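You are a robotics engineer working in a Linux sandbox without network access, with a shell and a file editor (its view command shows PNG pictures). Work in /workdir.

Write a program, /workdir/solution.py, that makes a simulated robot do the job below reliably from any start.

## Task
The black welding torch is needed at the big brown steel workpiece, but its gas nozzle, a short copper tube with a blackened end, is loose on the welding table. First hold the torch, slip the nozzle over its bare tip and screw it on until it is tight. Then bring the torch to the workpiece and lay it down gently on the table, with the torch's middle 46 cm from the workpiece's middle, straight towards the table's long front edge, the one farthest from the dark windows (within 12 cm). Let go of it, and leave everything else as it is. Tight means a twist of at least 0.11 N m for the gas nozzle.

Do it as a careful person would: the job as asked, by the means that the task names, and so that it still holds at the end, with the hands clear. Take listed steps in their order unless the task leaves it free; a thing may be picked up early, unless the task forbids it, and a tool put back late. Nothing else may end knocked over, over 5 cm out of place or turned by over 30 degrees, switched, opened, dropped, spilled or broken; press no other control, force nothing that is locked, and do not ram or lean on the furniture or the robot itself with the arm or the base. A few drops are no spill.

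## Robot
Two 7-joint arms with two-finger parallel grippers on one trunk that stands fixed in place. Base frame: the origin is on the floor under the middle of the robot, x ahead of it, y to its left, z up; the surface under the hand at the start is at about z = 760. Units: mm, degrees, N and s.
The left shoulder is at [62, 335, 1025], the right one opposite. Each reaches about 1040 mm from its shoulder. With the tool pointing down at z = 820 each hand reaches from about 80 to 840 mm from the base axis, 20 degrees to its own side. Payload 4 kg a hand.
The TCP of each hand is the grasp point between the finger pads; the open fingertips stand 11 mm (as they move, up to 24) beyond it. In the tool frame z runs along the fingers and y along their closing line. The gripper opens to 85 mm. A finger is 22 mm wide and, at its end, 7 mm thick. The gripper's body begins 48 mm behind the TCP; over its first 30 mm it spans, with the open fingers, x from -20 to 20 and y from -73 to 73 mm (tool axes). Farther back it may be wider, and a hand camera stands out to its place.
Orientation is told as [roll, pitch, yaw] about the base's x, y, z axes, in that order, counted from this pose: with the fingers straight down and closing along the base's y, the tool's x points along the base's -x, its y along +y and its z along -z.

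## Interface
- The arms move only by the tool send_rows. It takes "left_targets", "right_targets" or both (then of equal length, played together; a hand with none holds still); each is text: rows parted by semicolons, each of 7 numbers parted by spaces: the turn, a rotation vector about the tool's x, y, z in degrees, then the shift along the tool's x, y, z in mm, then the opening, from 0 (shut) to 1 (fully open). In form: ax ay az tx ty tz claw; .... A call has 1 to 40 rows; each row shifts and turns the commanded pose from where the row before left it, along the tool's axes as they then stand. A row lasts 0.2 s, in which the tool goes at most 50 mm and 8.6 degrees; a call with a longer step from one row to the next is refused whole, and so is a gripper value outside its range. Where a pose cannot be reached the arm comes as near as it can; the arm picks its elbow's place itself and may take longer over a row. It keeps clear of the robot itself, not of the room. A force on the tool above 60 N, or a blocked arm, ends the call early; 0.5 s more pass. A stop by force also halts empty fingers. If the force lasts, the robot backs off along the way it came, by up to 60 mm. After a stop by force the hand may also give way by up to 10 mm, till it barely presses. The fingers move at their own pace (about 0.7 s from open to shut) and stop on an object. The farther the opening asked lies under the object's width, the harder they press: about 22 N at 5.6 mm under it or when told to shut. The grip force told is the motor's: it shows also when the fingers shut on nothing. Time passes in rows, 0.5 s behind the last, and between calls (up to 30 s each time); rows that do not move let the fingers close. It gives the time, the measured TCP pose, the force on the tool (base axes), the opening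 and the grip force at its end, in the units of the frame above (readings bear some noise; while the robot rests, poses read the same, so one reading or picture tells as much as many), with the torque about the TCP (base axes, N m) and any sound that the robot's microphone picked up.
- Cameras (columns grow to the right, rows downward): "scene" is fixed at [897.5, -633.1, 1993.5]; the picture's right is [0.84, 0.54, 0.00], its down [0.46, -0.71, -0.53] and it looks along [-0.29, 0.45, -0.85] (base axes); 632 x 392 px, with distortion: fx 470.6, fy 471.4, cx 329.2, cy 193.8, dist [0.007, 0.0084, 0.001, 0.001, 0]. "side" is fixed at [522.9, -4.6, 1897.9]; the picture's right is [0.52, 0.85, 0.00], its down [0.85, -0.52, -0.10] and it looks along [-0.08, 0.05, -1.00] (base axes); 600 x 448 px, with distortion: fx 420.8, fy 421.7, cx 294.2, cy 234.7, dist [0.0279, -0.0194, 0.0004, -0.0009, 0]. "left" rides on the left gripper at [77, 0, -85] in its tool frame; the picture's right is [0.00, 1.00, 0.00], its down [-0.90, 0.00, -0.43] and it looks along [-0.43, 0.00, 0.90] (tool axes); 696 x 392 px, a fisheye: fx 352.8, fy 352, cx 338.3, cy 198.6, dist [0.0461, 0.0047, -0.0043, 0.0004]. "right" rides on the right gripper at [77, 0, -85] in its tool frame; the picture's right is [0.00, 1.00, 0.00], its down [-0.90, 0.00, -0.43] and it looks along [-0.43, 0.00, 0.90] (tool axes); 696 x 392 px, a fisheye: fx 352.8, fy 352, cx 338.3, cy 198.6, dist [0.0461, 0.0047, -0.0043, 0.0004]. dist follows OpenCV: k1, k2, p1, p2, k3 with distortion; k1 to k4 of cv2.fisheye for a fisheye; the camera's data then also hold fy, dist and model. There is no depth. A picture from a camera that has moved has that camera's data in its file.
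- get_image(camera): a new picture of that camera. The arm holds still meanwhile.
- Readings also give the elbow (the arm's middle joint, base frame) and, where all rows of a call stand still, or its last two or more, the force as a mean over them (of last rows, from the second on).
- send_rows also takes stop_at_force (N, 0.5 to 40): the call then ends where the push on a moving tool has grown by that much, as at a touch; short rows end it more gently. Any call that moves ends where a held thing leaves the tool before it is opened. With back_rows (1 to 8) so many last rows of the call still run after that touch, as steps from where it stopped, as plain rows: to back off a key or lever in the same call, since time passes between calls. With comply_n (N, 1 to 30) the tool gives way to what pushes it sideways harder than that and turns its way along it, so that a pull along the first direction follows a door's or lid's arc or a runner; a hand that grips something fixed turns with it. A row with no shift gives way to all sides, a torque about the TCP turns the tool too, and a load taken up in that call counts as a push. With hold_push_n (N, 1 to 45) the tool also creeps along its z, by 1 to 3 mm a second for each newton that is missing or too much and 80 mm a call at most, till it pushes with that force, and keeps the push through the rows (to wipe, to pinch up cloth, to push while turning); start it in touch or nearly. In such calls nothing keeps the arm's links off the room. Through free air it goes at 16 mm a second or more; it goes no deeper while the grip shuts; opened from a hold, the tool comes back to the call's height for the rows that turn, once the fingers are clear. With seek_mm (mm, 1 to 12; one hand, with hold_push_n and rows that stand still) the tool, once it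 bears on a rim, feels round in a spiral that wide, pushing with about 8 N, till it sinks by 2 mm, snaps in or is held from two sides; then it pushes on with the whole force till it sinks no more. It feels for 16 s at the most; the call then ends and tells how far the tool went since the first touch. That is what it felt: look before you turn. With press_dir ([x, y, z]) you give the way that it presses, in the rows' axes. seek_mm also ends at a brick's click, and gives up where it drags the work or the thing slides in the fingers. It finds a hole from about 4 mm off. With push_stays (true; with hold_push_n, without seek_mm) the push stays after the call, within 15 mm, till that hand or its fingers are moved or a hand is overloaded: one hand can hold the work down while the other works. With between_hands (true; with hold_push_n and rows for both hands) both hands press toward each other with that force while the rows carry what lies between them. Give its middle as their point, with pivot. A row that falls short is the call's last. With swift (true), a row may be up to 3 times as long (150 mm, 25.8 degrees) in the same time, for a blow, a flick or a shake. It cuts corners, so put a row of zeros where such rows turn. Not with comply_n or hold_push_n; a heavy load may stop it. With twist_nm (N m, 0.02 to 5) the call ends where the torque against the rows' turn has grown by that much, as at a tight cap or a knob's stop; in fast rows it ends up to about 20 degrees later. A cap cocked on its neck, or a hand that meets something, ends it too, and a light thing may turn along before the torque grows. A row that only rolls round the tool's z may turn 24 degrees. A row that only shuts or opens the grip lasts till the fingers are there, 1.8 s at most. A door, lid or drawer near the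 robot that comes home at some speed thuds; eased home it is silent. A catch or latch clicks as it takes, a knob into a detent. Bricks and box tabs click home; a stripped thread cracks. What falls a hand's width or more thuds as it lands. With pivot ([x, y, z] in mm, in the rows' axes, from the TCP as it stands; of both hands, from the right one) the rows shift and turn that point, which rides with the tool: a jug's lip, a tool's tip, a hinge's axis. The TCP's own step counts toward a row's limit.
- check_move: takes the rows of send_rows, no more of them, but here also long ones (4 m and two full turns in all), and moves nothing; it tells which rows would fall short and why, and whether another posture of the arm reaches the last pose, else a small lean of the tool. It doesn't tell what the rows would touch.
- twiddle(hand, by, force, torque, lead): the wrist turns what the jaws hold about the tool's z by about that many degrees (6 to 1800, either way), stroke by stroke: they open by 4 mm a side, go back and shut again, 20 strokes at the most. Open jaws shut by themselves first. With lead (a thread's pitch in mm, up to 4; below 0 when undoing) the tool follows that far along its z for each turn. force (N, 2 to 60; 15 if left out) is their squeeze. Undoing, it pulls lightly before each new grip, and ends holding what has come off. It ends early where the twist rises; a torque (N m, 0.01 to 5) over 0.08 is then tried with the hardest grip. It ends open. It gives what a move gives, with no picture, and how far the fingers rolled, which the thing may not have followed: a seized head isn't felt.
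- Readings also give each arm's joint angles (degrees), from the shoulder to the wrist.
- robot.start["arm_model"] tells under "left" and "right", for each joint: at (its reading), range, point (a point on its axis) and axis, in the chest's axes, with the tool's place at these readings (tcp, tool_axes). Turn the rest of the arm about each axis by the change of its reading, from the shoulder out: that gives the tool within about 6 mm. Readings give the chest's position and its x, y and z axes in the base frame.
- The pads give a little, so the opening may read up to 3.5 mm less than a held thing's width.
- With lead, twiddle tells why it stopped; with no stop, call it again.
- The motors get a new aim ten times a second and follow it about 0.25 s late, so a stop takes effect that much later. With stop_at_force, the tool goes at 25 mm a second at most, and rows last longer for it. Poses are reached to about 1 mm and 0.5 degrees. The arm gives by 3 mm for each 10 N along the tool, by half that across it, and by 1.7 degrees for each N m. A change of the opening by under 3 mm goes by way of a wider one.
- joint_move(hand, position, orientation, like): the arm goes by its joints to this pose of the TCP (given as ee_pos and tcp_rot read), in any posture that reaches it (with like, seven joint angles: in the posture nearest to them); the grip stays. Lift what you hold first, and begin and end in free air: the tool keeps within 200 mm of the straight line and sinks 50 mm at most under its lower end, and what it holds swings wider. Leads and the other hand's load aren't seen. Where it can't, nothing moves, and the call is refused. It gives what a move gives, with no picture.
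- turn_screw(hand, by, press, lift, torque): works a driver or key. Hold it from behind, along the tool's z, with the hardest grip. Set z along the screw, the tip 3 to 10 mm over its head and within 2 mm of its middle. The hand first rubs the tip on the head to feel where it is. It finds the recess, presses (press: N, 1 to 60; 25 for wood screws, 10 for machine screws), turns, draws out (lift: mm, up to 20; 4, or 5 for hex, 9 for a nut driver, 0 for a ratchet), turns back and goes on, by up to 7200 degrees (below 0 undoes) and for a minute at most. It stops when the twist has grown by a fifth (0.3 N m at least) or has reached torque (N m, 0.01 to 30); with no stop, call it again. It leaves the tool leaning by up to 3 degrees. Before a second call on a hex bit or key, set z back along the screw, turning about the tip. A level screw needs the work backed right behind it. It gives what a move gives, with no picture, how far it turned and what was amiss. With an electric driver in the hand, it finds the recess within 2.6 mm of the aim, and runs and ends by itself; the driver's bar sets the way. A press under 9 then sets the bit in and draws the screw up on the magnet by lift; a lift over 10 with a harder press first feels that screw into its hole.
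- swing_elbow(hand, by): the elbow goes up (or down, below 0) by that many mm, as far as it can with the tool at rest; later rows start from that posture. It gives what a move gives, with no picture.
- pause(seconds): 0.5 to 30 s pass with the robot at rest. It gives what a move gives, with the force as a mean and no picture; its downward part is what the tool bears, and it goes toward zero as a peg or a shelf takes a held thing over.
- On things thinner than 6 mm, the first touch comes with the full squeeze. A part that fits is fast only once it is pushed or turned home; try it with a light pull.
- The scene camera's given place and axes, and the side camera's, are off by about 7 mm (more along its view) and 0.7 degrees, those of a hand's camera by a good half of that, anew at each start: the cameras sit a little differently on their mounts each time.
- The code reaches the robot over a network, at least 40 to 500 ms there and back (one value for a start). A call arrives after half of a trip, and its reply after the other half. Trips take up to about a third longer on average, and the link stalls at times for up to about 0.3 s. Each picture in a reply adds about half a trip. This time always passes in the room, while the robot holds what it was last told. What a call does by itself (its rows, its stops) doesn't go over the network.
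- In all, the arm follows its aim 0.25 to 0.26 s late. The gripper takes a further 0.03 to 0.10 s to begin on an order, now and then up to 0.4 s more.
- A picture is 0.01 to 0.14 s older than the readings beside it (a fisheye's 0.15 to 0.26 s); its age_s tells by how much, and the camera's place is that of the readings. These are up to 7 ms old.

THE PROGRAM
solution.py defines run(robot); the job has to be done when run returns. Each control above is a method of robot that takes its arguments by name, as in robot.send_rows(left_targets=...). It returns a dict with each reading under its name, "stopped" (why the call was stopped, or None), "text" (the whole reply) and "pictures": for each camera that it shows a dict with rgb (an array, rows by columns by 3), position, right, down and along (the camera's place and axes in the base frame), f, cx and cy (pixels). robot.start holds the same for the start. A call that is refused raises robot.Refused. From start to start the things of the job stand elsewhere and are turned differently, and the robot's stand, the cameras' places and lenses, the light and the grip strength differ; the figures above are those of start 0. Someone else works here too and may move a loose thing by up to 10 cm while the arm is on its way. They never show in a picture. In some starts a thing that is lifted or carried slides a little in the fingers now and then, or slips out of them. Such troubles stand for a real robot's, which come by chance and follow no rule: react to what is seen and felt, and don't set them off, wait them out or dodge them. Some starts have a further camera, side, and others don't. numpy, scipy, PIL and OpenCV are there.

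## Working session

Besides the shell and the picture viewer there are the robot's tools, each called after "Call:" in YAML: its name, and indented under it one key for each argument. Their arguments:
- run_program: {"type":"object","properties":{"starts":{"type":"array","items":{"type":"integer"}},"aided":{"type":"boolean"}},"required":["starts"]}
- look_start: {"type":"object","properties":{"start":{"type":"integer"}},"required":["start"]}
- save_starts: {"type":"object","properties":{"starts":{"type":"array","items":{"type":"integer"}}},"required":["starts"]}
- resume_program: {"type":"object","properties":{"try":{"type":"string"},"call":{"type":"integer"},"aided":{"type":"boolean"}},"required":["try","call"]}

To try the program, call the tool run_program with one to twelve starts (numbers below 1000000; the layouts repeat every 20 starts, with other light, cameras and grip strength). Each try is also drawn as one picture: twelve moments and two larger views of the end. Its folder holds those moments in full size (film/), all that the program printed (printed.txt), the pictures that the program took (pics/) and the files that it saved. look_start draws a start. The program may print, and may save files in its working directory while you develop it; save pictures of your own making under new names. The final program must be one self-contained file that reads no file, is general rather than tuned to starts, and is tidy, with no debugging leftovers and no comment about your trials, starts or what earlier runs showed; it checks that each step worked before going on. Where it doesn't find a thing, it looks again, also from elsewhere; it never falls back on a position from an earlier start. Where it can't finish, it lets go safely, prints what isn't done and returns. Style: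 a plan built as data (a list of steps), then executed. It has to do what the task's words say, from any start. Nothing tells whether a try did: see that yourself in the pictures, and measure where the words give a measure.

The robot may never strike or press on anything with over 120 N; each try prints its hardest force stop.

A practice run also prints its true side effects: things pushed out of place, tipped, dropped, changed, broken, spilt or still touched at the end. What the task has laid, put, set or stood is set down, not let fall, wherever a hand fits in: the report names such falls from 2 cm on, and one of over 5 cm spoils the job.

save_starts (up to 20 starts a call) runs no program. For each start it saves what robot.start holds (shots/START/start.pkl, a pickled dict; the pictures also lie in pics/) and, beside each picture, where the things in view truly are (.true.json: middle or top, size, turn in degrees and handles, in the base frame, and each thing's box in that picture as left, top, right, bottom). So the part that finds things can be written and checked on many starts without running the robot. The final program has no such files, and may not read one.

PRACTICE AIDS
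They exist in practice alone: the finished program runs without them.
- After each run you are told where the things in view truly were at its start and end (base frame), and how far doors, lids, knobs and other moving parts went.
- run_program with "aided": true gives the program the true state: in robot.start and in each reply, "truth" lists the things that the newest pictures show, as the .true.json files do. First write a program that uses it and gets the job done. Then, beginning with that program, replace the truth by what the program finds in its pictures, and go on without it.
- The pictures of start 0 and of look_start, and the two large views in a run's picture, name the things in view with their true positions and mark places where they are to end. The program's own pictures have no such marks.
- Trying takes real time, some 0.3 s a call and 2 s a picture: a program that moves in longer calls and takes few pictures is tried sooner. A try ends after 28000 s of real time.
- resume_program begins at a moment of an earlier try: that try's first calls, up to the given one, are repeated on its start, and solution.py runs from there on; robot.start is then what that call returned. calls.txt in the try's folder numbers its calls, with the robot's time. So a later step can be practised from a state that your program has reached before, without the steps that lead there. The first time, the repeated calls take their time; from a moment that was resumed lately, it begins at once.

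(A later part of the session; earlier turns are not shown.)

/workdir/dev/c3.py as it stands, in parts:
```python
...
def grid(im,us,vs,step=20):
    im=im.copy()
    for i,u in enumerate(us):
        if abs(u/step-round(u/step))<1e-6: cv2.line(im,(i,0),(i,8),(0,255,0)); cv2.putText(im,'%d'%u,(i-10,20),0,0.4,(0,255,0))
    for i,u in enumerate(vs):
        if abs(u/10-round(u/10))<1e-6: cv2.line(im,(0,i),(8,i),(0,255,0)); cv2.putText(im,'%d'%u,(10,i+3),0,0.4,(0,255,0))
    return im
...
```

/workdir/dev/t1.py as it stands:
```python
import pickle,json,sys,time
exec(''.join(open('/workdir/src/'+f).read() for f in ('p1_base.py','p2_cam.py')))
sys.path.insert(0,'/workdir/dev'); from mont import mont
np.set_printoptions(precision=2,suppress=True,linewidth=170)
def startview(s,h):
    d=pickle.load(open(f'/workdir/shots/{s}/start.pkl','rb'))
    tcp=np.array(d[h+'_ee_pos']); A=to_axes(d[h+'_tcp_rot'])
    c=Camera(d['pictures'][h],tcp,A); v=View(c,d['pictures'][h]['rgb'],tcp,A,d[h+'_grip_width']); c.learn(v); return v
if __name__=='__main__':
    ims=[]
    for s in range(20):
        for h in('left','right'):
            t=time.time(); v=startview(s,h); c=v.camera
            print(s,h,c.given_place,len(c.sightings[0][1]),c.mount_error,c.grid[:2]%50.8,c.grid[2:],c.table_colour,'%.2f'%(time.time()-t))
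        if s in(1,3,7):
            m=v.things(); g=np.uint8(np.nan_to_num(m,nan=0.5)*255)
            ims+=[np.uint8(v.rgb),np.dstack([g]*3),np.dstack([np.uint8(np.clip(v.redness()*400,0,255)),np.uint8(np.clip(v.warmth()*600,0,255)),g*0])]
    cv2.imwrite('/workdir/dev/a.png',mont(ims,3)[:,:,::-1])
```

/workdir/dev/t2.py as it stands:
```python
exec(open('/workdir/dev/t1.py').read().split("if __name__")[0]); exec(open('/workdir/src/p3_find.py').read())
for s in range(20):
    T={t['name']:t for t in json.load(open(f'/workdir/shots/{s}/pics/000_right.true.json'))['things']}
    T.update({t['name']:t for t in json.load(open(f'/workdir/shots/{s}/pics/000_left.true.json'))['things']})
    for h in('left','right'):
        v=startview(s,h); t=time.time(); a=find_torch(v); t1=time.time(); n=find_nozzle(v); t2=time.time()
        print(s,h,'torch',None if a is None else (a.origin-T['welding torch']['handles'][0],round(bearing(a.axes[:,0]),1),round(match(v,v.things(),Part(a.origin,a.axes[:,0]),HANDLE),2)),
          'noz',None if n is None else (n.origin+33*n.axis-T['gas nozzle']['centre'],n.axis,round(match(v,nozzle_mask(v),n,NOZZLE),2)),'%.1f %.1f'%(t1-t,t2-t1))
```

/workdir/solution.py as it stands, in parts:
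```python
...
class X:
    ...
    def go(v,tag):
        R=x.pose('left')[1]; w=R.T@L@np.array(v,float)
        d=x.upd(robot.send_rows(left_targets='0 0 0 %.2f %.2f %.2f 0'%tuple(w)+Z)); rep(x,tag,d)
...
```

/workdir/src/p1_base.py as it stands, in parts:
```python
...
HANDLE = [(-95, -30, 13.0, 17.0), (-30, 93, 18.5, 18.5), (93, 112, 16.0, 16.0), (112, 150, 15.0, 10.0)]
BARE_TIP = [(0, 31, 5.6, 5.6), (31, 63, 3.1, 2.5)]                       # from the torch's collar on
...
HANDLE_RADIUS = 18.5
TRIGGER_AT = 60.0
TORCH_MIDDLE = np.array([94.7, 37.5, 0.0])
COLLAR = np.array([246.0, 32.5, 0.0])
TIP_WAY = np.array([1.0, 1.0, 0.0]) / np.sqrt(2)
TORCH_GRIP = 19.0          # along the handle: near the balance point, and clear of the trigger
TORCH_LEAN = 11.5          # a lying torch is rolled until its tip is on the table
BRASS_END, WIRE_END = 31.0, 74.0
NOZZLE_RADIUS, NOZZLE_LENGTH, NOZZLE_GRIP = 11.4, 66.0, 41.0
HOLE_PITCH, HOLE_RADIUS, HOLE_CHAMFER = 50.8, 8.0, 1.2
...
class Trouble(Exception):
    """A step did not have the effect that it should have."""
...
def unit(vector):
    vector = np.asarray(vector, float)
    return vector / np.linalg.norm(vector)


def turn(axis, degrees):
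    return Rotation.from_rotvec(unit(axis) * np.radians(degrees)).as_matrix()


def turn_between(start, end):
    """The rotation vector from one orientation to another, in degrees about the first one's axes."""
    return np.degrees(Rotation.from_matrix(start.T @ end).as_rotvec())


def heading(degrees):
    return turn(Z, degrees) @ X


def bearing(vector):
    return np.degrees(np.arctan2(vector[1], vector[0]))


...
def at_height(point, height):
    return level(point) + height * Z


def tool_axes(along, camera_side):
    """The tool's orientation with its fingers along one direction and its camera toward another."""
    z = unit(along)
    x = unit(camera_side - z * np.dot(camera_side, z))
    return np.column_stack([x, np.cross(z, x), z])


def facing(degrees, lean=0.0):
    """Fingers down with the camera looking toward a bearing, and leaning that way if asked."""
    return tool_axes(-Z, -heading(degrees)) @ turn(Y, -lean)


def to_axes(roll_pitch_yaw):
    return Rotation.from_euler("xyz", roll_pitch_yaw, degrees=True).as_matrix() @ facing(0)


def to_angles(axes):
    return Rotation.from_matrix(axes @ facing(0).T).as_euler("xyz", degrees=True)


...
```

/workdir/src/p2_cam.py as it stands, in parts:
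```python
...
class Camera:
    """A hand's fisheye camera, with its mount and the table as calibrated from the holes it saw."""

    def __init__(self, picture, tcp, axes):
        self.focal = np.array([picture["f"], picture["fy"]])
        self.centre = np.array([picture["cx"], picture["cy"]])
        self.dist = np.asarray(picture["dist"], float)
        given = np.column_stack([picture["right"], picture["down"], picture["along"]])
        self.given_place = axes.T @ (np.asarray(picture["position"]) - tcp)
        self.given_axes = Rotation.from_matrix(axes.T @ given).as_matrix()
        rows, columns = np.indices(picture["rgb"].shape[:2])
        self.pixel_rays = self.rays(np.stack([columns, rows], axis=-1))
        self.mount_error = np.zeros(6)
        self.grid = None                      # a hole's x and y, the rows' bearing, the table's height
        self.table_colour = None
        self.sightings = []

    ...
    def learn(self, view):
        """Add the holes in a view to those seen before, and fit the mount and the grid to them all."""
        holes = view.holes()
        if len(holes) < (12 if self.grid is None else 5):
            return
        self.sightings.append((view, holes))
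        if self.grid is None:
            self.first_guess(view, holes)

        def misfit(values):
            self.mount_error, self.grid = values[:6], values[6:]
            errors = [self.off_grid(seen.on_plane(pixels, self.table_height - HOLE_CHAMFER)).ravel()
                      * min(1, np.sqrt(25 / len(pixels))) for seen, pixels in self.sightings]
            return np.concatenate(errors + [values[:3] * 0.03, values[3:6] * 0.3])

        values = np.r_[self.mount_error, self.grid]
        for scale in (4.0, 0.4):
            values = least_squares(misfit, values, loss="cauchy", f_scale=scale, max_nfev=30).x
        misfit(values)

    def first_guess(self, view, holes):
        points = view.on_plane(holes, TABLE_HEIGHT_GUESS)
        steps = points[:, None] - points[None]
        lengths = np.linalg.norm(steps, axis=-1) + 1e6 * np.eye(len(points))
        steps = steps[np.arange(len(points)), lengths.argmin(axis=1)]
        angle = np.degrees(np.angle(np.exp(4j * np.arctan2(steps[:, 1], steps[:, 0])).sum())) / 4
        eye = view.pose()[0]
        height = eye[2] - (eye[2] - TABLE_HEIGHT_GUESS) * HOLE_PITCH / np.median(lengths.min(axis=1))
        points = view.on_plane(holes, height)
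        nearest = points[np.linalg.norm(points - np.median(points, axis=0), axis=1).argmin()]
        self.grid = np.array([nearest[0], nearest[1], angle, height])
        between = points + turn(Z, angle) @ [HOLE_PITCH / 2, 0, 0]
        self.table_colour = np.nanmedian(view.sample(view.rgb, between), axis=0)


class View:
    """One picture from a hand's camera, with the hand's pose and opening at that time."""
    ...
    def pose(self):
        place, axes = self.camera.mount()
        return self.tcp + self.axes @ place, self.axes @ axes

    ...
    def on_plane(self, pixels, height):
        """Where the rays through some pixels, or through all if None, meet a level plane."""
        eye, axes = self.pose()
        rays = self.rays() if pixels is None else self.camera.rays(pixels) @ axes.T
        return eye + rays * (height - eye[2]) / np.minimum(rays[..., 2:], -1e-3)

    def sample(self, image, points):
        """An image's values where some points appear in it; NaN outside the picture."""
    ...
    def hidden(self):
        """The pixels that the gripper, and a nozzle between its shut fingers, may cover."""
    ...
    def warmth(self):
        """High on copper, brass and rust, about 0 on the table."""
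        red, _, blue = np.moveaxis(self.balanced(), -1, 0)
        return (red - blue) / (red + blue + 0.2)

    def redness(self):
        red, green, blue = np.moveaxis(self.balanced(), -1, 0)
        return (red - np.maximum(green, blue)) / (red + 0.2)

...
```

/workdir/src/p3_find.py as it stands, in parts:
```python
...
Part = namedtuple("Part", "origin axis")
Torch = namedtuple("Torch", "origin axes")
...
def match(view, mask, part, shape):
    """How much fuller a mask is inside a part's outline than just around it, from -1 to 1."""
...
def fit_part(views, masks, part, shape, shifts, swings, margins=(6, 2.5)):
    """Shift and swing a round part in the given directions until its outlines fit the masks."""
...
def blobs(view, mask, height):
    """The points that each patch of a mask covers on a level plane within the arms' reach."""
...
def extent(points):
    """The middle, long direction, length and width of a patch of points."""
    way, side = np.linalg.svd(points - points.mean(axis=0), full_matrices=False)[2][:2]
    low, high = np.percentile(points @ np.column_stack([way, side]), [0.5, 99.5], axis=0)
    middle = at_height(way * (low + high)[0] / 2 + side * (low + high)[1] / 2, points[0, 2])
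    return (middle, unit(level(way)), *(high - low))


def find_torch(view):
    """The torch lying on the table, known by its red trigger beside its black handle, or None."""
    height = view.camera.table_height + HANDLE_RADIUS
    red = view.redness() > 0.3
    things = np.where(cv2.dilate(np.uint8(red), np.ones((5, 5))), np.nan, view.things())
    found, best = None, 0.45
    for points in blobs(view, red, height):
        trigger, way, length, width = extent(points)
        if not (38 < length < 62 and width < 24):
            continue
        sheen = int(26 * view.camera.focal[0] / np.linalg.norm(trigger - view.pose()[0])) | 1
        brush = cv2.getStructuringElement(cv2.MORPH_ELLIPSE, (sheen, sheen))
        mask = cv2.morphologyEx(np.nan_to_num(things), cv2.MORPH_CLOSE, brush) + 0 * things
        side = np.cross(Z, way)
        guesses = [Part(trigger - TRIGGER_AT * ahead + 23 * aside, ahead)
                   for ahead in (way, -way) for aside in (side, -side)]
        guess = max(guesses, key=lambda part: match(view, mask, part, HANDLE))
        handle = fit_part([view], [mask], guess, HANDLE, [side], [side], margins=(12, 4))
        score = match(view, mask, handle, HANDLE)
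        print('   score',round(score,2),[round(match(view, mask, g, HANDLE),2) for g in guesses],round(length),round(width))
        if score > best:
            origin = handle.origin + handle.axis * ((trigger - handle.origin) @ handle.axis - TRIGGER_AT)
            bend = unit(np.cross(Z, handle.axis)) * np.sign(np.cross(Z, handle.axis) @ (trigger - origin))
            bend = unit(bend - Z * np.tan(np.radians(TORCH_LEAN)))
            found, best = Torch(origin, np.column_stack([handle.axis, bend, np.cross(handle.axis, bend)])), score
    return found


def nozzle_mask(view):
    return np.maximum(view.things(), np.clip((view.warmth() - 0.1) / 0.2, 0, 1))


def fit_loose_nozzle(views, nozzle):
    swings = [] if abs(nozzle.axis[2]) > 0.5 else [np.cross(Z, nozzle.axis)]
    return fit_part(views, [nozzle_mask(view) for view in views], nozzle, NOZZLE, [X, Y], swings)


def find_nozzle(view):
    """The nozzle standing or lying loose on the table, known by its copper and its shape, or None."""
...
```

View /workdir/dev/a.png

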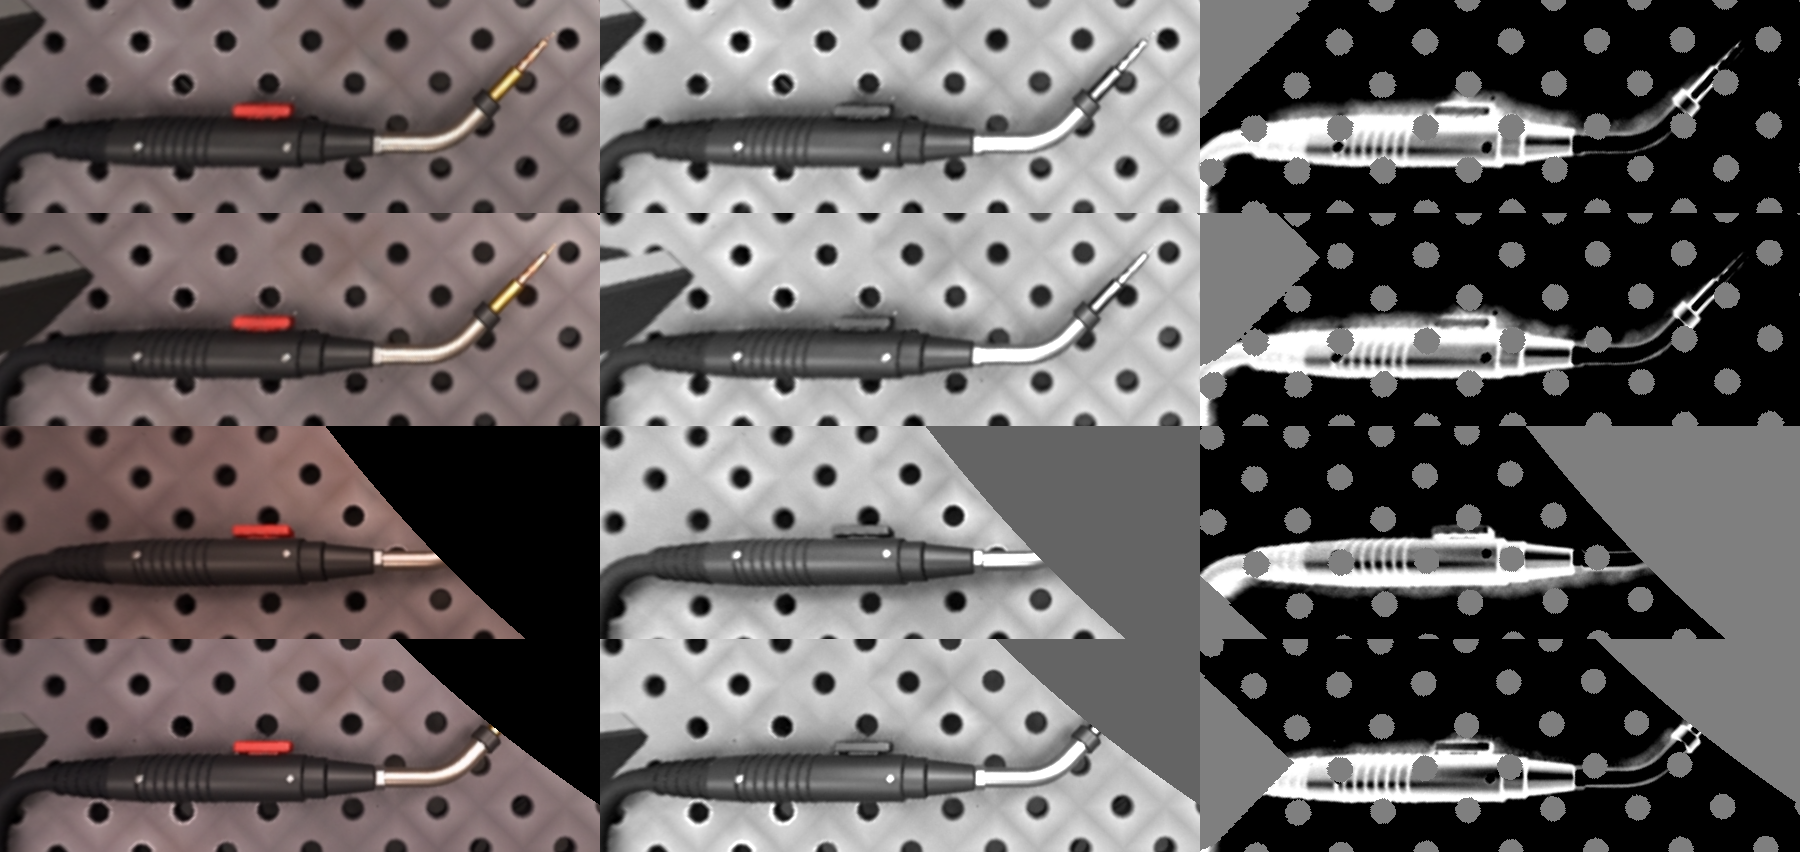

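```bash
cd /workdir && python3 - <<'EOF'
s=open('src/p3_find.py').read()
s=s.replace("""        print('   score',round(score,2),[round(match(view, mask, g, HANDLE),2) for g in guesses],round(length),round(width))
""","")
a=s.index('def find_torch(view):'); b=s.index('def nozzle_mask(view):')
s=s[:a]+'''def find_torch(view):
    """The torch lying on the table, known by its red trigger, black handle and bright neck, or None."""
    height = view.camera.table_height + HANDLE_RADIUS
    red, shade = view.redness() > 0.3, view.shade()
    things = np.where(cv2.dilate(np.uint8(red), np.ones((5, 5))), np.nan, view.things())
    found, best = None, 0.35
    for points in blobs(view, red, height):
        trigger, way, length, width = extent(points)
        if not (38 < length < 62 and width < 20):
            continue
        sheen = int(26 * view.camera.focal[0] / np.linalg.norm(trigger - view.pose()[0])) | 1
        brush = cv2.getStructuringElement(cv2.MORPH_ELLIPSE, (sheen, sheen))
        mask = cv2.morphologyEx(np.nan_to_num(things), cv2.MORPH_CLOSE, brush) + 0 * things
        side = np.cross(Z, way)
        guesses = []
        for beside in (trigger + 23 * side, trigger - 23 * side):
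            necks = beside + np.array([way, -way])[:, None] * np.arange(95, 140, 3)[:, None]
            ahead = way if np.nan_to_num(view.sample(shade, necks), nan=0.7).mean(axis=1).argmax() == 0 else -way
            guesses.append(Part(beside - TRIGGER_AT * ahead, ahead))
        guess = max(guesses, key=lambda part: match(view, mask, part, HANDLE))
        handle = fit_part([view], [mask], guess, HANDLE, [side], [side], margins=(12, 4))
        score = match(view, mask, handle, HANDLE)
        if score > best:
            origin = handle.origin + handle.axis * ((trigger - handle.origin) @ handle.axis - TRIGGER_AT)
            found, best = Torch(origin, torch_axes(handle.axis, trigger - origin, -TORCH_LEAN)), score
    return found


'''+s[b:]
s+='''def find_tip(views, guess):
    """The torch's bare tip, from its collar on, in views from several sides around a guess."""
    masks = [np.where(view.hidden(), np.nan, np.clip((view.warmth() - 0.08) / 0.2, 0, 1)) for view in views]
    side = unit(np.cross(guess.axis, Z))
    up = np.cross(side, guess.axis)
    span = np.arange(-36, 37, 3)
    offsets = np.reshape(np.meshgrid(span, span, span[7:-7:2]), (3, -1)).T @ np.array([side, up, guess.axis])
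    line = guess.origin + offsets[:, None] + guess.axis * np.arange(4, 62, 5)[:, None]
    score = np.zeros(len(offsets))
    for view, mask in zip(views, masks):
        flank = 11 * unit(np.cross(guess.axis, view.pose()[0] - guess.origin))
        smooth = cv2.blur(np.nan_to_num(mask), (7, 7))
        on, left, right = (np.nan_to_num(view.sample(smooth, line + shift)) for shift in (0, flank, -flank))
        score += (on - np.maximum(left, right)).mean(axis=1)
    start = Part(guess.origin + offsets[score.argmax()], guess.axis)
    tip = fit_part(views, masks, start, BARE_TIP, [X, Y, Z], [side, up], margins=(8, 4, 2.5))
    scores = [match(view, mask, tip, BARE_TIP) for view, mask in zip(views, masks)]
    return tip if sum(score > 0.35 for score in scores) >= 2 else None


def find_workpiece(view):
    """The middle of the big brown workpiece on the table, from its base plate's near edge, or None."""
    back = heading(view.camera.grid[2])
    along, across = np.arange(600, 1500, 5), np.arange(-400, 1000, 5)
    plane = at_height(along[:, None, None] * back + across[:, None] * np.cross(Z, back), 0) if False else None
    return None


'''
open('src/p3_find.py','w').write(s)
s=open('src/p2_cam.py').read()
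s=s.replace('''        return (red - np.maximum(green, blue)) / (red + 0.2)''','''        return (red - np.maximum(green, blue) - abs(green - blue)) / (red + 0.2)''')
s=s.replace('''    def __init__(self, picture, tcp, axes):
''','''    def __init__(self, picture, tcp, axes):
''')
s=s.replace('''        self.table_colour = None
''','''        self.grid_is_known = False
        self.table_colour = None
''')
s=s.replace('''        if len(holes) < (12 if self.grid is None else 5):
            return
        self.sightings.append((view, holes))
        if self.grid is None:
            self.first_guess(view, holes)

        def misfit(values):
            self.mount_error, self.grid = values[:6], values[6:]
''','''        if len(holes) < (5 if self.sightings else 12):
            return
        if self.grid is None:
            self.grid = self.rough_grid(view, holes)
        if not self.sightings:
            between = view.on_plane(holes, self.table_height) + heading(self.grid[2]) * HOLE_PITCH / 2
            self.table_colour = np.nanmedian(view.sample(view.rgb, between), axis=0)
        self.sightings.append((view, holes))

        def misfit(values):
            self.mount_error = values[:6]
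            self.grid = self.grid if self.grid_is_known else values[6:]
''')
s=s.replace('''        values = np.r_[self.mount_error, self.grid]
''','''        values = self.mount_error if self.grid_is_known else np.r_[self.mount_error, self.grid]
''')
s=s.replace('''    def first_guess(self, view, holes):
''','''    @staticmethod
    def rough_grid(view, holes):
''')
s=s.replace('''        self.grid = np.array([nearest[0], nearest[1], angle, height])
        between = points + turn(Z, angle) @ [HOLE_PITCH / 2, 0, 0]
        self.table_colour = np.nanmedian(view.sample(view.rgb, between), axis=0)
''','''        return np.array([nearest[0], nearest[1], angle, height])
''')
open('src/p2_cam.py','w').write(s)
s=open('src/p1_base.py').read()
s=s.replace('''def to_axes(roll_pitch_yaw):''','''def torch_axes(ahead, toward_bend, lean):
    """The torch's orientation with its handle level and its bend raised by an angle."""
    side = np.cross(Z, ahead)
    bend = unit(side * np.sign(side @ toward_bend) + Z * np.tan(np.radians(lean)))
    return np.column_stack([ahead, bend, np.cross(ahead, bend)])


def to_axes(roll_pitch_yaw):''')
open('src/p1_base.py','w').write(s)
EOF
cat > src/p4_arm.py <<'EOF'
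# ---------------------------------------------------------------------------------------------
# Arms

SHOULDERS = {"left": np.array([60.0, 335.0, 1025.0]), "right": np.array([60.0, -335.0, 1025.0])}
FINGERS_DOWN = {"left": [0, 30, -25, 78, 14, 82], "right": [-25, 30, -50, 82, 24, 85]}   # joints 1 to 6
WRIST_LEVEL = [-15, 45, -8, 110, -78, 84, 110]    # the left arm, elbow high, fingers toward the right

Load = namedtuple("Load", "name width origin axes")    # a held thing, in the tool's axes


class Arm:
    """One arm with its gripper and camera. The readings are shared with the other arm."""

    def __init__(self, robot, name, readings):
        self.robot, self.name, self.readings = robot, name, readings
        self.aim = (self.tcp, self.axes)
        self.opening = 1.0
        self.load = None
        self.camera = Camera(readings["pictures"][name], self.tcp, self.axes)
        self.first_view = self.view_of(readings)

    def reading(self, name):
        return np.array(self.readings[f"{self.name}_{name}"], float)

    @property
    def tcp(self):
        return self.reading("ee_pos")

    @property
    def axes(self):
        return to_axes(self.reading("tcp_rot"))

    @property
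    def width(self):
        return float(self.reading("grip_width"))

    def holds(self, name):
        if self.load and self.width < self.load.width - 6:
            self.load = None
        return self.load is not None and self.load.name == name

    def call(self, control, **arguments):
        try:
            reply = getattr(self.robot, control)(**arguments)
        except self.robot.Refused as refusal:
            raise Trouble(f"{control} was refused: {refusal}") from refusal
        self.readings.update(reply)
        if self.load and not self.holds(self.load.name):
            self.aim = (self.tcp, self.axes)
            raise Trouble(f"the {self.name} hand lost what it held")
        return reply

    def send(self, rows, **options):
        """Play rows of turns and shifts; False if they were stopped early."""
        for first in range(0, len(rows), 40):
            text = ";".join(" ".join(f"{value:.3f}" for value in (*row, self.opening)) for row in rows[first:first + 40])
            if self.call("send_rows", **{f"{self.name}_targets": text}, **options)["stopped"]:
                self.aim = (self.tcp, self.axes)
                return False
        return True

    def move(self, place=None, axes=None, step=40, swing=8, rest=0, **options):
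        """Go straight to a pose. With a stop among the options, tell whether it was reached untouched."""
        start, start_axes = self.aim
        place, axes = start if place is None else place, start_axes if axes is None else axes
        rotation = turn_between(start_axes, axes)
        count = int(np.ceil(max(np.linalg.norm(place - start) / step, np.linalg.norm(rotation) / swing, 1e-3)))
        rows = []
        for done in np.arange(count) / count:
            current = start_axes @ Rotation.from_rotvec(np.radians(rotation) * done).as_matrix()
            rows.append(np.r_[rotation, current.T @ (place - start)] / count)
        if not self.send(rows + [np.zeros(6)] * rest, **options):
            if options:
                return False
            raise Trouble(f"the {self.name} arm was stopped: {self.readings['stopped']}")
        # Rows count from the pose last commanded, which the readings show only with some scatter.
        error, tilt = self.tcp - place, turn_between(axes, self.axes)
        if np.linalg.norm(error) > 15 or np.linalg.norm(tilt) > 6:
            self.aim = (self.tcp, self.axes)
            raise Trouble(f"the {self.name} arm fell short")
        share = 0.3 if np.linalg.norm(error) < 2 else 0.7
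        self.aim = (place + share * error, axes @ Rotation.from_rotvec(np.radians(tilt) * share).as_matrix())
        return True

    def rise_to(self, height, **options):
        if self.tcp[2] < height - 5:
            self.move(at_height(self.aim[0], height), **options)

    def travel(self, place, axes, like=None):
        """Go by the joints through free air, into a posture with the elbow high."""
        if like is None:
            yaw = bearing(-axes[:, 0] + axes[:, 2]) - bearing(place - SHOULDERS[self.name])
            roll = 168 - yaw if self.name == "left" else 155 + yaw
            like = FINGERS_DOWN[self.name] + [float(np.clip((roll + 180) % 360 - 180, -170, 170))]
        self.rise_to(self.camera.table_height + 150)
        reply = self.call("joint_move", hand=self.name, position=[float(value) for value in place],
                          orientation=[float(value) for value in to_angles(axes)], like=like)
        self.aim = (self.tcp, self.axes)
        if reply["stopped"]:
            raise Trouble(f"the {self.name} arm was stopped: {reply['stopped']}")

    def open(self, opening=1.0):
        self.load, self.opening = None, opening
        self.send([np.zeros(6)])

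    def shut(self):
        self.opening = 0.0
        self.send([np.zeros(6)])
        return self.width

    def force(self):
        self.call("pause", seconds=0.6)
        return self.reading("mean force")

    def view_of(self, reply):
        return View(self.camera, reply["pictures"][self.name]["rgb"], self.tcp, self.axes, self.width)

    def look(self):
        view = self.view_of(self.call("get_image", camera=self.name))
        self.camera.learn(view)
        return view

    def take_load(self, name, origin, axes):
        self.load = Load(name, self.width, self.axes.T @ (origin - self.tcp), self.axes.T @ axes)

    def load_pose(self):
        return self.tcp + self.axes @ self.load.origin, self.axes @ self.load.axes

    def pose_for(self, origin, axes):
        """The tool's pose that puts the held thing at a pose."""
        tool = axes @ self.load.axes.T
        return origin - tool @ self.load.origin, tool


EOF
cat > src/p5_job.py <<'EOF'
# ---------------------------------------------------------------------------------------------
# The steps of the job

WORK_SPOT = np.array([470.0, -77.0, 240.0])     # the torch's collar while the nozzle is fitted, over the table
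PASS_SPOT = np.array([590.0, 10.0, 0.0])        # where both hands reach the torch's handle
PASS_BEARING, FINAL_BEARING = 125.0, 130.0
WAITING = {"left": np.array([440.0, 330.0, 1060.0]), "right": np.array([440.0, -380.0, 1060.0])}
TIGHT_TWIST, THREAD_LEAD = 0.17, 1.25


class Job:
    """What is known and what has been done so far."""

    def __init__(self, robot):
        readings = dict(robot.start)
        self.left, self.right = Arm(robot, "left", readings), Arm(robot, "right", readings)
        self.goal = self.nozzle = self.torch = None
        self.slipped_on = self.tight = self.passed = self.delivered = False
        self.turned = 0.0

    @property
    def table(self):
        return self.left.camera.table_height


def survey(job):
    """Calibrate the cameras on the table, find the workpiece and work out where the torch is to go."""
    left, right = job.left, job.right
    left.camera.learn(left.first_view)
    for place, axes in (([600, 300, 1100], facing(0, 35)), ([560, 330, 1000], facing(10, 35))):
        left.move(np.array(place, float), axes)
        left.look()
    left.travel(np.array([470, 130, 990.0]), facing(90))
    left.look()
    right.camera.grid, right.camera.grid_is_known = left.camera.grid, True
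    right.camera.learn(right.first_view)
    job.nozzle = find_nozzle(right.first_view)
    job.torch = find_torch(right.first_view)
    job.goal = at_height(job.nozzle.origin + [152, 427, 0], job.table)


def take_nozzle(job):
    left = job.left
    nozzle = job.nozzle
    left.travel(at_height(nozzle.origin - 40 * heading(180), job.table + 120), facing(180))
    across = left.look()
    nozzle = find_nozzle(across)
    if nozzle is None:
        raise Trouble("the nozzle is not where it was seen")
    left.move(at_height(nozzle.origin, job.table + NOZZLE_LENGTH + 32), facing(90), swing=8.5)
    over = left.look()
    again = find_nozzle(over)
    if again is None or np.linalg.norm(again.origin - nozzle.origin) > 4:
        job.nozzle = again or nozzle
        raise Trouble("the nozzle has moved")
    nozzle = job.nozzle = fit_loose_nozzle([across, over], Part(at_height(again.origin, job.table), Z))
    print(f"nozzle at {nozzle.origin.round(1)}")
    left.opening = 0.7
    if not left.move(nozzle.origin + NOZZLE_GRIP * Z, facing(90), stop_at_force=6):
        raise Trouble("the left hand touched something on its way down to the nozzle")
    if abs(left.shut() - 2 * NOZZLE_RADIUS) > 2.5:
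        left.open()
        raise Trouble("the left hand did not close on the nozzle")
    centred = nozzle.origin - left.axes[:, 1] * ((nozzle.origin - left.tcp) @ left.axes[:, 1])
    left.take_load("nozzle", centred, tool_axes(-Z, left.axes[:, 0]))
    left.look()
    left.rise_to(job.table + 160, step=25)
    left.look()
    left.travel(WORK_SPOT + [0, 270, job.table + 20], tool_axes(-Y, X + Z), like=WRIST_LEVEL)


def take_torch(job, arm):
    torch = job.torch
    for clearance in (150, 45):
        place = torch.origin + TORCH_GRIP * torch.axes[:, 0] + clearance * Z
        axes = facing(bearing(torch.axes[:, 0]))
        (arm.travel if clearance > 100 else arm.move)(place, axes)
        seen = find_torch(arm.look())
        if seen is None:
            raise Trouble("the torch is not where it was seen")
        moved = np.linalg.norm(seen.origin - torch.origin)
        torch = job.torch = seen
        print(f"torch at {torch.origin.round(1)}, bearing {bearing(torch.axes[:, 0]):.1f}")
    if moved > 12:
        raise Trouble("the torch has moved")
    place = torch.origin + TORCH_GRIP * torch.axes[:, 0] + 4.5 * Z
    if not arm.move(place, facing(bearing(torch.axes[:, 0])), stop_at_force=8):
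        raise Trouble("the hand touched something on its way down to the torch")
    if abs(arm.shut() - 2 * HANDLE_RADIUS) > 3:
        arm.open()
        raise Trouble("the hand did not close on the torch's handle")
    arm.take_load("torch", torch.origin, torch.axes)


def carry_torch(arm, point, place, way, lean, **options):
    """Bring a point of the held torch to a place, with the handle level along a bearing."""
    handed = np.sign(arm.load_pose()[1][2, 2])
    axes = torch_axes(heading(way), heading(way + 90 * handed), lean)
    return arm.move(*arm.pose_for(place - axes @ point, axes), **{"step": 25, "swing": 5, **options})


def hold_torch(job):
    right = job.right
    take_torch(job, right)
    right.rise_to(job.table + WORK_SPOT[2], step=25)
    carry_torch(right, COLLAR, WORK_SPOT + job.table * Z, 135, 8.5)
    print("load", right.force())


def nozzle_pose(job, tip, depth, roll):
    """The left tool's pose with the nozzle's mouth on the tip's axis, so far from the collar."""
    return job.left.pose_for(tip.origin + depth * tip.axis, tool_axes(-tip.axis, Z) @ turn(Z, roll))


def slip_on(job):
    left = job.left
    origin, axes = job.right.load_pose()
    tip = Part(origin + axes @ COLLAR, axes @ TIP_WAY)
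    print("expected", tip)
    views = []
    for roll, depth in ((-45, 140), (-135, 140), (-225, 110), (-290, 110)):
        left.move(*nozzle_pose(job, tip, depth, roll), rest=1)
        views.append(left.look())
        if len(views) >= 2:
            tip = find_tip(views, tip)
            if tip is None:
                raise Trouble("the torch's tip was not seen")
            print("tip", tip)
    left.move(*nozzle_pose(job, tip, WIRE_END + 8, roll), rest=1)
    free = left.force() @ tip.axis
    if not left.move(*nozzle_pose(job, tip, BRASS_END + 4, roll), step=2.5, stop_at_force=2.5):
        raise Trouble("the nozzle did not go over the tip")
    side = unit(np.cross(tip.axis, Z))
    for offset in [0 * side] + [1.2 * turn(tip.axis, angle) @ side for angle in (0, 120, 240, 60, 180, 300)]:
        trial = Part(tip.origin + offset, tip.axis)
        left.move(*nozzle_pose(job, trial, BRASS_END + 3, roll))
        for depth in BRASS_END + np.arange(1, -6, -1.5):
            left.move(*nozzle_pose(job, trial, depth, roll), rest=3)
            push = left.reading("mean force") @ tip.axis - free
            print("peck", offset.round(1), depth, round(push, 2), (left.load_pose()[0] - tip.origin).round(1))
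            if push > 0.9:
                break
        else:
            break
        left.move(*nozzle_pose(job, trial, BRASS_END + 3, roll))
    else:
        raise Trouble("the nozzle catches on the tip's shoulder")
    left.move(*nozzle_pose(job, trial, 7, roll), step=2.5, stop_at_force=2.5)
    for depth in np.arange(5, -6, -1.2):
        left.move(*nozzle_pose(job, trial, depth, roll), rest=3)
        push = left.reading("mean force") @ tip.axis - free
        print("seat", round(depth, 1), round(push, 2), left.reading("mean force"))
        if push > 1.6:
            break
    for roll in (roll + 100, roll + 200):
        depth -= THREAD_LEAD * 100 / 360
        left.move(*nozzle_pose(job, trial, depth, roll), rest=3)
        print("start", roll, left.reading("mean force"), left.axes.T @ left.reading("ft_torque"))
    job.turned = 200
    left.move(*nozzle_pose(job, trial, depth + 4, roll), rest=3)
    print("pull", left.reading("mean force") @ tip.axis - free)
    left.move(*nozzle_pose(job, trial, depth + 1.5, roll), rest=3)
    print("back", left.reading("mean force") @ tip.axis - free)
    job.slipped_on = True


def screw_tight(job):
    left = job.left
    left.load = None
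    reply = left.call("twiddle", hand="left", by=1080, force=15, torque=TIGHT_TWIST, lead=THREAD_LEAD)
    left.aim = (left.tcp, left.axes)
    job.turned += reply["fingers rolled"]
    print("turned", job.turned, reply["stopped"])
    left.look()
    if not reply["stopped"]:
        raise Trouble("the nozzle does not get tight")
    left.open(0.7)
    left.move(left.tcp - 110 * left.axes[:, 2])
    left.open()
    left.look()
    job.tight = True


def lay_down(job, arm, point, place, way):
    """Carry the held torch so that a point of it is over a place, and set it on the table there."""
    height = job.table + HANDLE_RADIUS
    carry_torch(arm, point, at_height(place, arm.load_pose()[0][2]), way, -TORCH_LEAN)
    print("carried", arm.force(), arm.axes.T @ arm.reading("ft_torque"))
    arm.look()
    arm.move(at_height(arm.aim[0], height + 40), step=20)
    print("low", arm.force(), arm.axes.T @ arm.reading("ft_torque"))
    arm.move(at_height(arm.aim[0], height + 4.5), step=4, stop_at_force=12)
    print("down", arm.force(), arm.axes.T @ arm.reading("ft_torque"))
    job.torch = Torch(*arm.load_pose())
    arm.open()
    arm.rise_to(height + 150)
    job.torch = find_torch(arm.look()) or job.torch
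    print(f"torch at {job.torch.origin.round(1)}, bearing {bearing(job.torch.axes[:, 0]):.1f}")


def pass_over(job):
    job.left.travel(WAITING["left"] + [0, 80, 60], facing(110))
    lay_down(job, job.right, np.zeros(3), PASS_SPOT, PASS_BEARING)
    job.right.travel(WAITING["right"], facing(125))
    job.passed = True


def deliver(job):
    left = job.left
    take_torch(job, left)
    for lift in (40, 80, 120):
        left.rise_to(job.table + 23 + lift, step=15)
        print("lift", left.force(), left.axes.T @ left.reading("ft_torque"))
        left.look()
    lay_down(job, left, TORCH_MIDDLE, job.goal - [20, 30, 0], FINAL_BEARING)
    job.delivered = True


Step = namedtuple("Step", "name action is_done")

PLAN = [
    Step("find the workpiece", survey, lambda job: job.goal is not None),
    Step("take the nozzle", take_nozzle, lambda job: job.left.holds("nozzle") or job.slipped_on),
    Step("hold the torch", hold_torch, lambda job: job.right.holds("torch") or job.tight),
    Step("slip the nozzle over the tip", slip_on, lambda job: job.slipped_on),
    Step("screw the nozzle tight", screw_tight, lambda job: job.tight),
    Step("pass the torch to the left hand", pass_over, lambda job: job.passed),
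    Step("lay the torch down at the workpiece", deliver, lambda job: job.delivered),
]


def run(robot):
    job = Job(robot)
    work(job)


def work(job):
    troubles = 0
    while troubles < 1:
        step = next((step for step in PLAN if not step.is_done(job)), None)
        if step is None:
            break
        print(f"Step: {step.name}")
        try:
            step.action(job)
        except Trouble as trouble:
            print(f"Trouble: {trouble}")
            troubles += 1
EOF
cat > src/p9_dev.py <<'EOF'


# ===== development harness =====
import pickle, sys, traceback, os
np.set_printoptions(precision=2, suppress=True, linewidth=170)
class Spy:
    def __init__(s, robot):
        s.robot = robot; s.start = robot.start; s.Refused = robot.Refused; s.shots = []; s.n = 0; s.log = open('log.txt', 'w'); s.job = None
    def __getattr__(s, name):
        def call(**kw):
            d = getattr(s.robot, name)(**kw); s.n += 1
            h = kw.get('hand') or kw.get('camera') or ('left' if 'left_targets' in kw else 'right' if 'right_targets' in kw else 'left')
            extra = [l for l in d['text'].split('\n') if not l.startswith(('left_', 'right_', 'chest', 'clock', 'left joints', 'right joints', 'truth'))]
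            if name == 'get_image': extra = []
            g = lambda k: d.get(h + '_' + k)
            s.log.write(f"{s.n} {d['clock']} {name} {h} p{g('ee_pos')} r{g('tcp_rot')} F{g('mean force') or g('ft_force')} T{g('ft_torque')} w{d.get('left_grip_width')},{d.get('right_grip_width')} J{g('joint angles')} E{g('elbow')} {extra}\n"); s.log.flush()
            if extra: print('   #', s.n, d['clock'], name, h, str(extra)[:300])
            if name == 'get_image':
                s.shots.append(dict(n=s.n, cam=h, pic=d['pictures'][h], state={k: v for k, v in d.items() if k != 'pictures'}))
                T = {t['name']: t for t in d.get('truth') or []}; out = []
                for arm in ('left', 'right'):
                    p = np.array(d[arm + '_ee_pos']); A = to_axes(d[arm + '_tcp_rot'])
                    if 'gas nozzle' in T and np.linalg.norm(T['gas nozzle']['centre'] - p) < 40: out.append(f"noz in {arm} {A.T @ (T['gas nozzle']['centre'] - p)}")
                    if 'welding torch' in T and 'torch trigger' in T and np.linalg.norm(T['welding torch']['handles'][0] - p) < 50:
                        G = np.array(T['welding torch']['handles'][0]); ey = -unit(T['torch trigger']['axis']); ex = unit(np.array(T['welding torch']['centre']) - G - 37.5 * ey)
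                        out.append(f"torch in {arm} {A.T @ (G - p)} ex {A.T @ ex} ey {A.T @ ey}")
                if T: print('   # pic', s.n, d['clock'], h, 'G', T.get('welding torch', {}).get('handles'), 'mid', T.get('welding torch', {}).get('centre'), 'noz', T.get('gas nozzle', {}).get('centre'), T.get('gas nozzle', {}).get('tilt'), *out)
            return d
        return call
def snapshot(job, spy, tag):
    import copy
    st = {k: v for k, v in job.__dict__.items() if k not in ('left', 'right')}
    plain = lambda v: (type(v).__name__, tuple(v)) if isinstance(v, tuple) and hasattr(v, '_fields') else ('', v)
    st = {k: plain(v) for k, v in st.items()}
    arms = {}
    for a in (job.left, job.right):
        c = a.camera
        arms[a.name] = dict(aim=a.aim, opening=a.opening, load=plain(a.load), cam={k: v for k, v in c.__dict__.items() if k != 'sightings'}, sight=[(v.tcp, v.axes, v.width, h) for v, h in c.sightings])
    pickle.dump((st, arms, {k: v for k, v in job.left.readings.items() if k != 'pictures'}), open(f'state_{spy.n}.pkl', 'wb'))
def restore(spy, path):
    st, arms, rd = pickle.load(open(path, 'rb'))
    un = lambda t: globals()[t[0]](*t[1]) if t[0] else t[1]
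    job = Job.__new__(Job); job.__dict__.update({k: un(v) for k, v in st.items()})
    for name, a in arms.items():
        arm = Arm.__new__(Arm); c = Camera.__new__(Camera); c.__dict__.update(a['cam'])
        c.sightings = [(View(c, np.zeros((1, 1, 3)), p, A, w), h) for p, A, w, h in a['sight']]
        arm.__dict__.update(robot=spy, name=name, readings=rd, aim=a['aim'], opening=a['opening'], load=un(a['load']), camera=c); setattr(job, name, arm)
    return job
RESUME = None
def run(robot):
    spy = Spy(robot)
    if RESUME: job = restore(spy, '/workdir/runs/%s/state_%d.pkl' % RESUME); spy.n = RESUME[1]
    else: job = Job(spy)
    for i, step in enumerate(PLAN):
        def wrap(j, f=step.action):
            snapshot(j, spy, f.__name__); print('   # call', spy.n, 'clock', j.left.readings['clock']); return f(j)
        PLAN[i] = step._replace(action=wrap)
    try:
        globals().get('experiment', work)(job)
    except Exception:
        traceback.print_exc(file=sys.stdout)
    finally:
        for a in (job.left, job.right): print('   # calib', a.name, a.camera.mount_error, a.camera.grid)
        pickle.dump(dict(start=robot.start, shots=spy.shots), open('shots.pkl', 'wb'))
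EOF
cat > build.sh <<'EOF'
#!/bin/bash
# usage: build.sh [final | extra dev files]
cd /workdir
if [ "$1" = final ]; then cat src/p[1-5]_*.py > solution.py; else cat src/p[1-5]_*.py src/p9_dev.py "$@" > solution.py; fi
python3 -c "import ast;ast.parse(open('solution.py').read())"
EOF
chmod +x build.sh; ./build.sh; python3 dev/t2.py | sed 's/array//g; s/np.float..//g' | grep -v left | cut -c1-90
```

```text
0 right torch (([-6.04, -1.69, -0.06]), (-134.2), (0.39)) noz (([-5.68, -3.95,  0.44]), ([
1 right torch (([-3.82, -2.07, -8.27]), (-134.2), (0.44)) noz (([-3.71, -3.87, -7.77]), ([
2 right torch (([ 4.47, -3.07, -6.9 ]), (-134.7), (0.33)) noz (([ 7.45, -4.96, -6.4 ]), ([
3 right torch (([-2.86,  1.47, -1.96]), (-134.2), (0.46)) noz (([-2.17,  0.03, -1.46]), ([
4 right torch (([-9.01,  4.81,  2.77]), (-133.9), (0.49)) noz (([-9.83,  2.81,  3.27]), ([
5 right torch (([ 1.3 , -1.32, -6.19]), (-134.2), (0.49)) noz (([ 2.08, -2.54, -5.69]), ([
6 right torch (([-1.23, -4.42, -0.44]), (-134.2), (0.42)) noz (([-0.92, -6.54,  0.06]), ([
7 right torch (([  2.3 ,  -3.66, -11.25]), (-135.0), (0.38)) noz (([  4.92,  -5.79, -10.75
8 right torch (([ 2.7 , -2.67,  1.18]), (-134.6), (0.44)) noz (([ 4.64, -3.76,  1.68]), ([
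9 right torch (([-1.67,  2.15, -3.22]), (-134.2), (0.41)) noz (([-1.16, -0.08, -2.72]), ([
10 right torch (([ 0.09,  1.86, -4.05]), (-134.1), (0.49)) noz (([-0.04,  0.21, -3.55]), (
11 right torch (([-4.76, -3.72,  5.57]), (-135.0), (0.42)) noz (([-1.95, -4.58,  6.07]), (
12 right torch (([-4.39,  3.12,  2.37]), (-134.1), (0.4)) noz (([-4.54,  0.72,  2.87]), ([
13 right torch (([-5.63, -2.05,  0.49]), (-134.4), (0.48)) noz (([-4.65, -2.99,  0.99]), (
14 right torch (([-1.36,  1.53, -4.25]), (-134.6), (0.32)) noz (([ 0.12, -1.12, -3.75]), (
15 right torch (([-3.31, -1.33,  1.06]), (-133.6), (0.39)) noz (([-4.93, -5.82,  1.56]), (
16 right torch (([-3.94,  0.12,  1.31]), (-134.3), (0.48)) noz (([-3.19, -1.38,  1.81]), (
17 right torch (([-1.07,  0.32,  5.28]), (-134.4), (0.42)) noz (([ 0.  , -1.63,  5.78]), (
18 right torch (([ 3.04,  0.75, -5.81]), (-134.3), (0.46)) noz (([ 3.86, -1.14, -5.31]), (
19 right torch (([ 3.97, -0.15, -9.14]), (-134.1), (0.45)) noz (([ 4.28, -1.31, -8.64]), (
```

Call:
run_program:
  starts: [5]
  aided: true

```text
start 5: the program ran to its end; ended at 4 s after 2 calls; force stops 0; side effects: none; picture: runs/013_start5/film.png
truly, at the start (base frame, mm): welding torch middle [521.0, -277.0, 771.0], turned -90.0 degrees; welding table top [736.0, -22.0, 760.0], turned -90.0 degrees; gas nozzle middle [550.0, 20.0, 793.0], turned -90.0 degrees; torch trigger middle [556.0, -263.0, 774.0], slid to -0.0 (shut 0.0, open 4.0)
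truly, at the end (base frame, mm): welding torch middle [521.0, -277.0, 771.0], turned -90.0 degrees; welding table top [736.0, -22.0, 760.0], turned -90.0 degrees; torch trigger middle [556.0, -263.0, 774.0], slid to -0.0 (shut 0.0, open 4.0); gas nozzle middle [550.0, 20.0, 793.0], turned -90.0 degrees
truly, parts that move: torch trigger slides from 0 (shut) to 4 (open) mm: -0 at the start, -0 to -0 on the way, -0 at the end
Step: find the workpiece
   # call 0 clock 0.0
Traceback (most recent call last):
  File "solution.py", line 887, in run
    globals().get('experiment', work)(job)
    ~~~~~~~~~~~~~~~~~~~~~~~~~~~~~~~~~^^^^^
  File "solution.py", line 825, in work
    step.action(job)
    ~~~~~~~~~~~^^^^^
  File "solution.py", line 884, in wrap
    snapshot(j, spy, f.__name__); print('   # call', spy.n, 'clock', j.left.readings['clock']); return f(j)
                                                                                                       ~^^^
  File "solution.py", line 612, in survey
    left.look()
    ~~~~~~~~~^^
  File "solution.py", line 565, in look
    view = self.view_of(self.call("get_image", camera=self.name))
                        ~~~~~~~~~^^^^^^^^^^^^^^^^^^^^^^^^^^^^^^^
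  File "solution.py", line 490, in call
    reply = getattr(self.robot, control)(**arguments)
  File "solution.py", line 844, in call
    s.log.write(f"{s.n} {d['clock']} {name} {h} p{g('ee_pos')} r{g('tcp_rot')} F{g('mean force') or g('ft_force')} T{g('ft_torque')} w{d.get('left_grip_width')},{d.get('right_grip_width')} J{g('joint angles')} E{g('elbow')} {extra}\n"); s.log.flush()
                         ~^^^^^^^^^
KeyError: 'clock'
   # calib left [ 0.    0.   -0.    0.65 -0.27 -0.12] [492.92 104.94   0.02 756.51]
   # calib right [0. 0. 0. 0. 0. 0.] None
```

```bash
cd /workdir && python3 - <<'EOF'
s=open('src/p4_arm.py').read()
s=s.replace('''    def look(self):
''','''    def look(self):
        self.call("pause", seconds=0.5)
''')
open('src/p4_arm.py','w').write(s)
s=open('src/p9_dev.py').read()
s=s.replace("d = getattr(s.robot, name)(**kw); s.n += 1","d0 = getattr(s.robot, name)(**kw); s.n += 1; s.last = {**getattr(s, 'last0', s.start), 'truth': None, **d0}; s.last0 = d = s.last").replace("            return d\n","            return d0\n")
s=s.replace("s.job = None","s.job = None; s.last0 = s.start")
open('src/p9_dev.py','w').write(s)
s=open('src/p5_job.py').read()
s=s.replace("left.move(*nozzle_pose(job, tip, depth, roll), rest=1)\n        views","left.move(*nozzle_pose(job, tip, depth, roll))\n        views")
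open('src/p5_job.py','w').write(s)
EOF
./build.sh; wc -l solution.py src/*
```

```text
  893 solution.py
  119 src/p1_base.py
  173 src/p2_cam.py
  154 src/p3_find.py
  135 src/p4_arm.py
  248 src/p5_job.py
   64 src/p9_dev.py
 1786 total
```

Call:
run_program:
  starts: [5]
  aided: true

```text
start 5: the program ran to its end; ended at 39 s after 20 calls; force stops 0; side effects: none; picture: runs/014_start5/film.png
truly, at the start (base frame, mm): welding torch middle [521.0, -277.0, 771.0], turned -90.0 degrees; welding table top [736.0, -22.0, 760.0], turned -90.0 degrees; gas nozzle middle [550.0, 20.0, 793.0], turned -90.0 degrees; torch trigger middle [556.0, -263.0, 774.0], slid to -0.0 (shut 0.0, open 4.0)
truly, at the end (base frame, mm): welding torch middle [521.0, -277.0, 771.0], turned -90.0 degrees; welding table top [736.0, -22.0, 760.0], turned -90.0 degrees; gas nozzle middle [594.0, 57.0, 771.0], turned 86.0 degrees; torch trigger middle [556.0, -263.0, 774.0], slid to -0.0 (shut 0.0, open 4.0)
truly, parts that move: torch trigger slides from 0 (shut) to 4 (open) mm: -0 at the start, -0 to -0 on the way, -0 at the end
Step: find the workpiece
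   # call 0 clock 0.0
   # pic 3 3.9 left G [[615.0, -237.0, 779.0]] mid [521.0, -277.0, 771.0] noz [550.0, 20.0, 793.0] 0
   # pic 6 6.9 left G [[615.0, -237.0, 779.0]] mid [521.0, -277.0, 771.0] noz [550.0, 20.0, 793.0] 0
   # pic 9 14.1 left G [[615.0, -237.0, 779.0]] mid [521.0, -277.0, 771.0] noz [550.0, 20.0, 793.0] 0
Step: take the nozzle
   # call 9 clock 14.1
   # pic 12 23.4 left G [[615.0, -237.0, 779.0]] mid [521.0, -277.0, 771.0] noz [550.0, 20.0, 793.0] 0
   # pic 15 29.4 left G [[615.0, -237.0, 779.0]] mid [521.0, -277.0, 771.0] noz [550.0, 20.0, 793.0] 0
nozzle at [550.   19.6 760.2]
   # pic 19 36.9 left G [[615.0, -237.0, 779.0]] mid [521.0, -277.0, 771.0] noz [551.0, 20.0, 793.0] 0 noz in left [0.03 0.41 8.3 ]
Trouble: the left hand lost what it held
   # calib left [-1.52 -0.   -3.55  0.62 -0.3  -0.03] [494.59 104.84  -0.09 760.15]
   # calib right [ 3.47  0.9  -5.72  0.16 -0.08  0.06] [494.49 104.7   -0.11 760.02]
```

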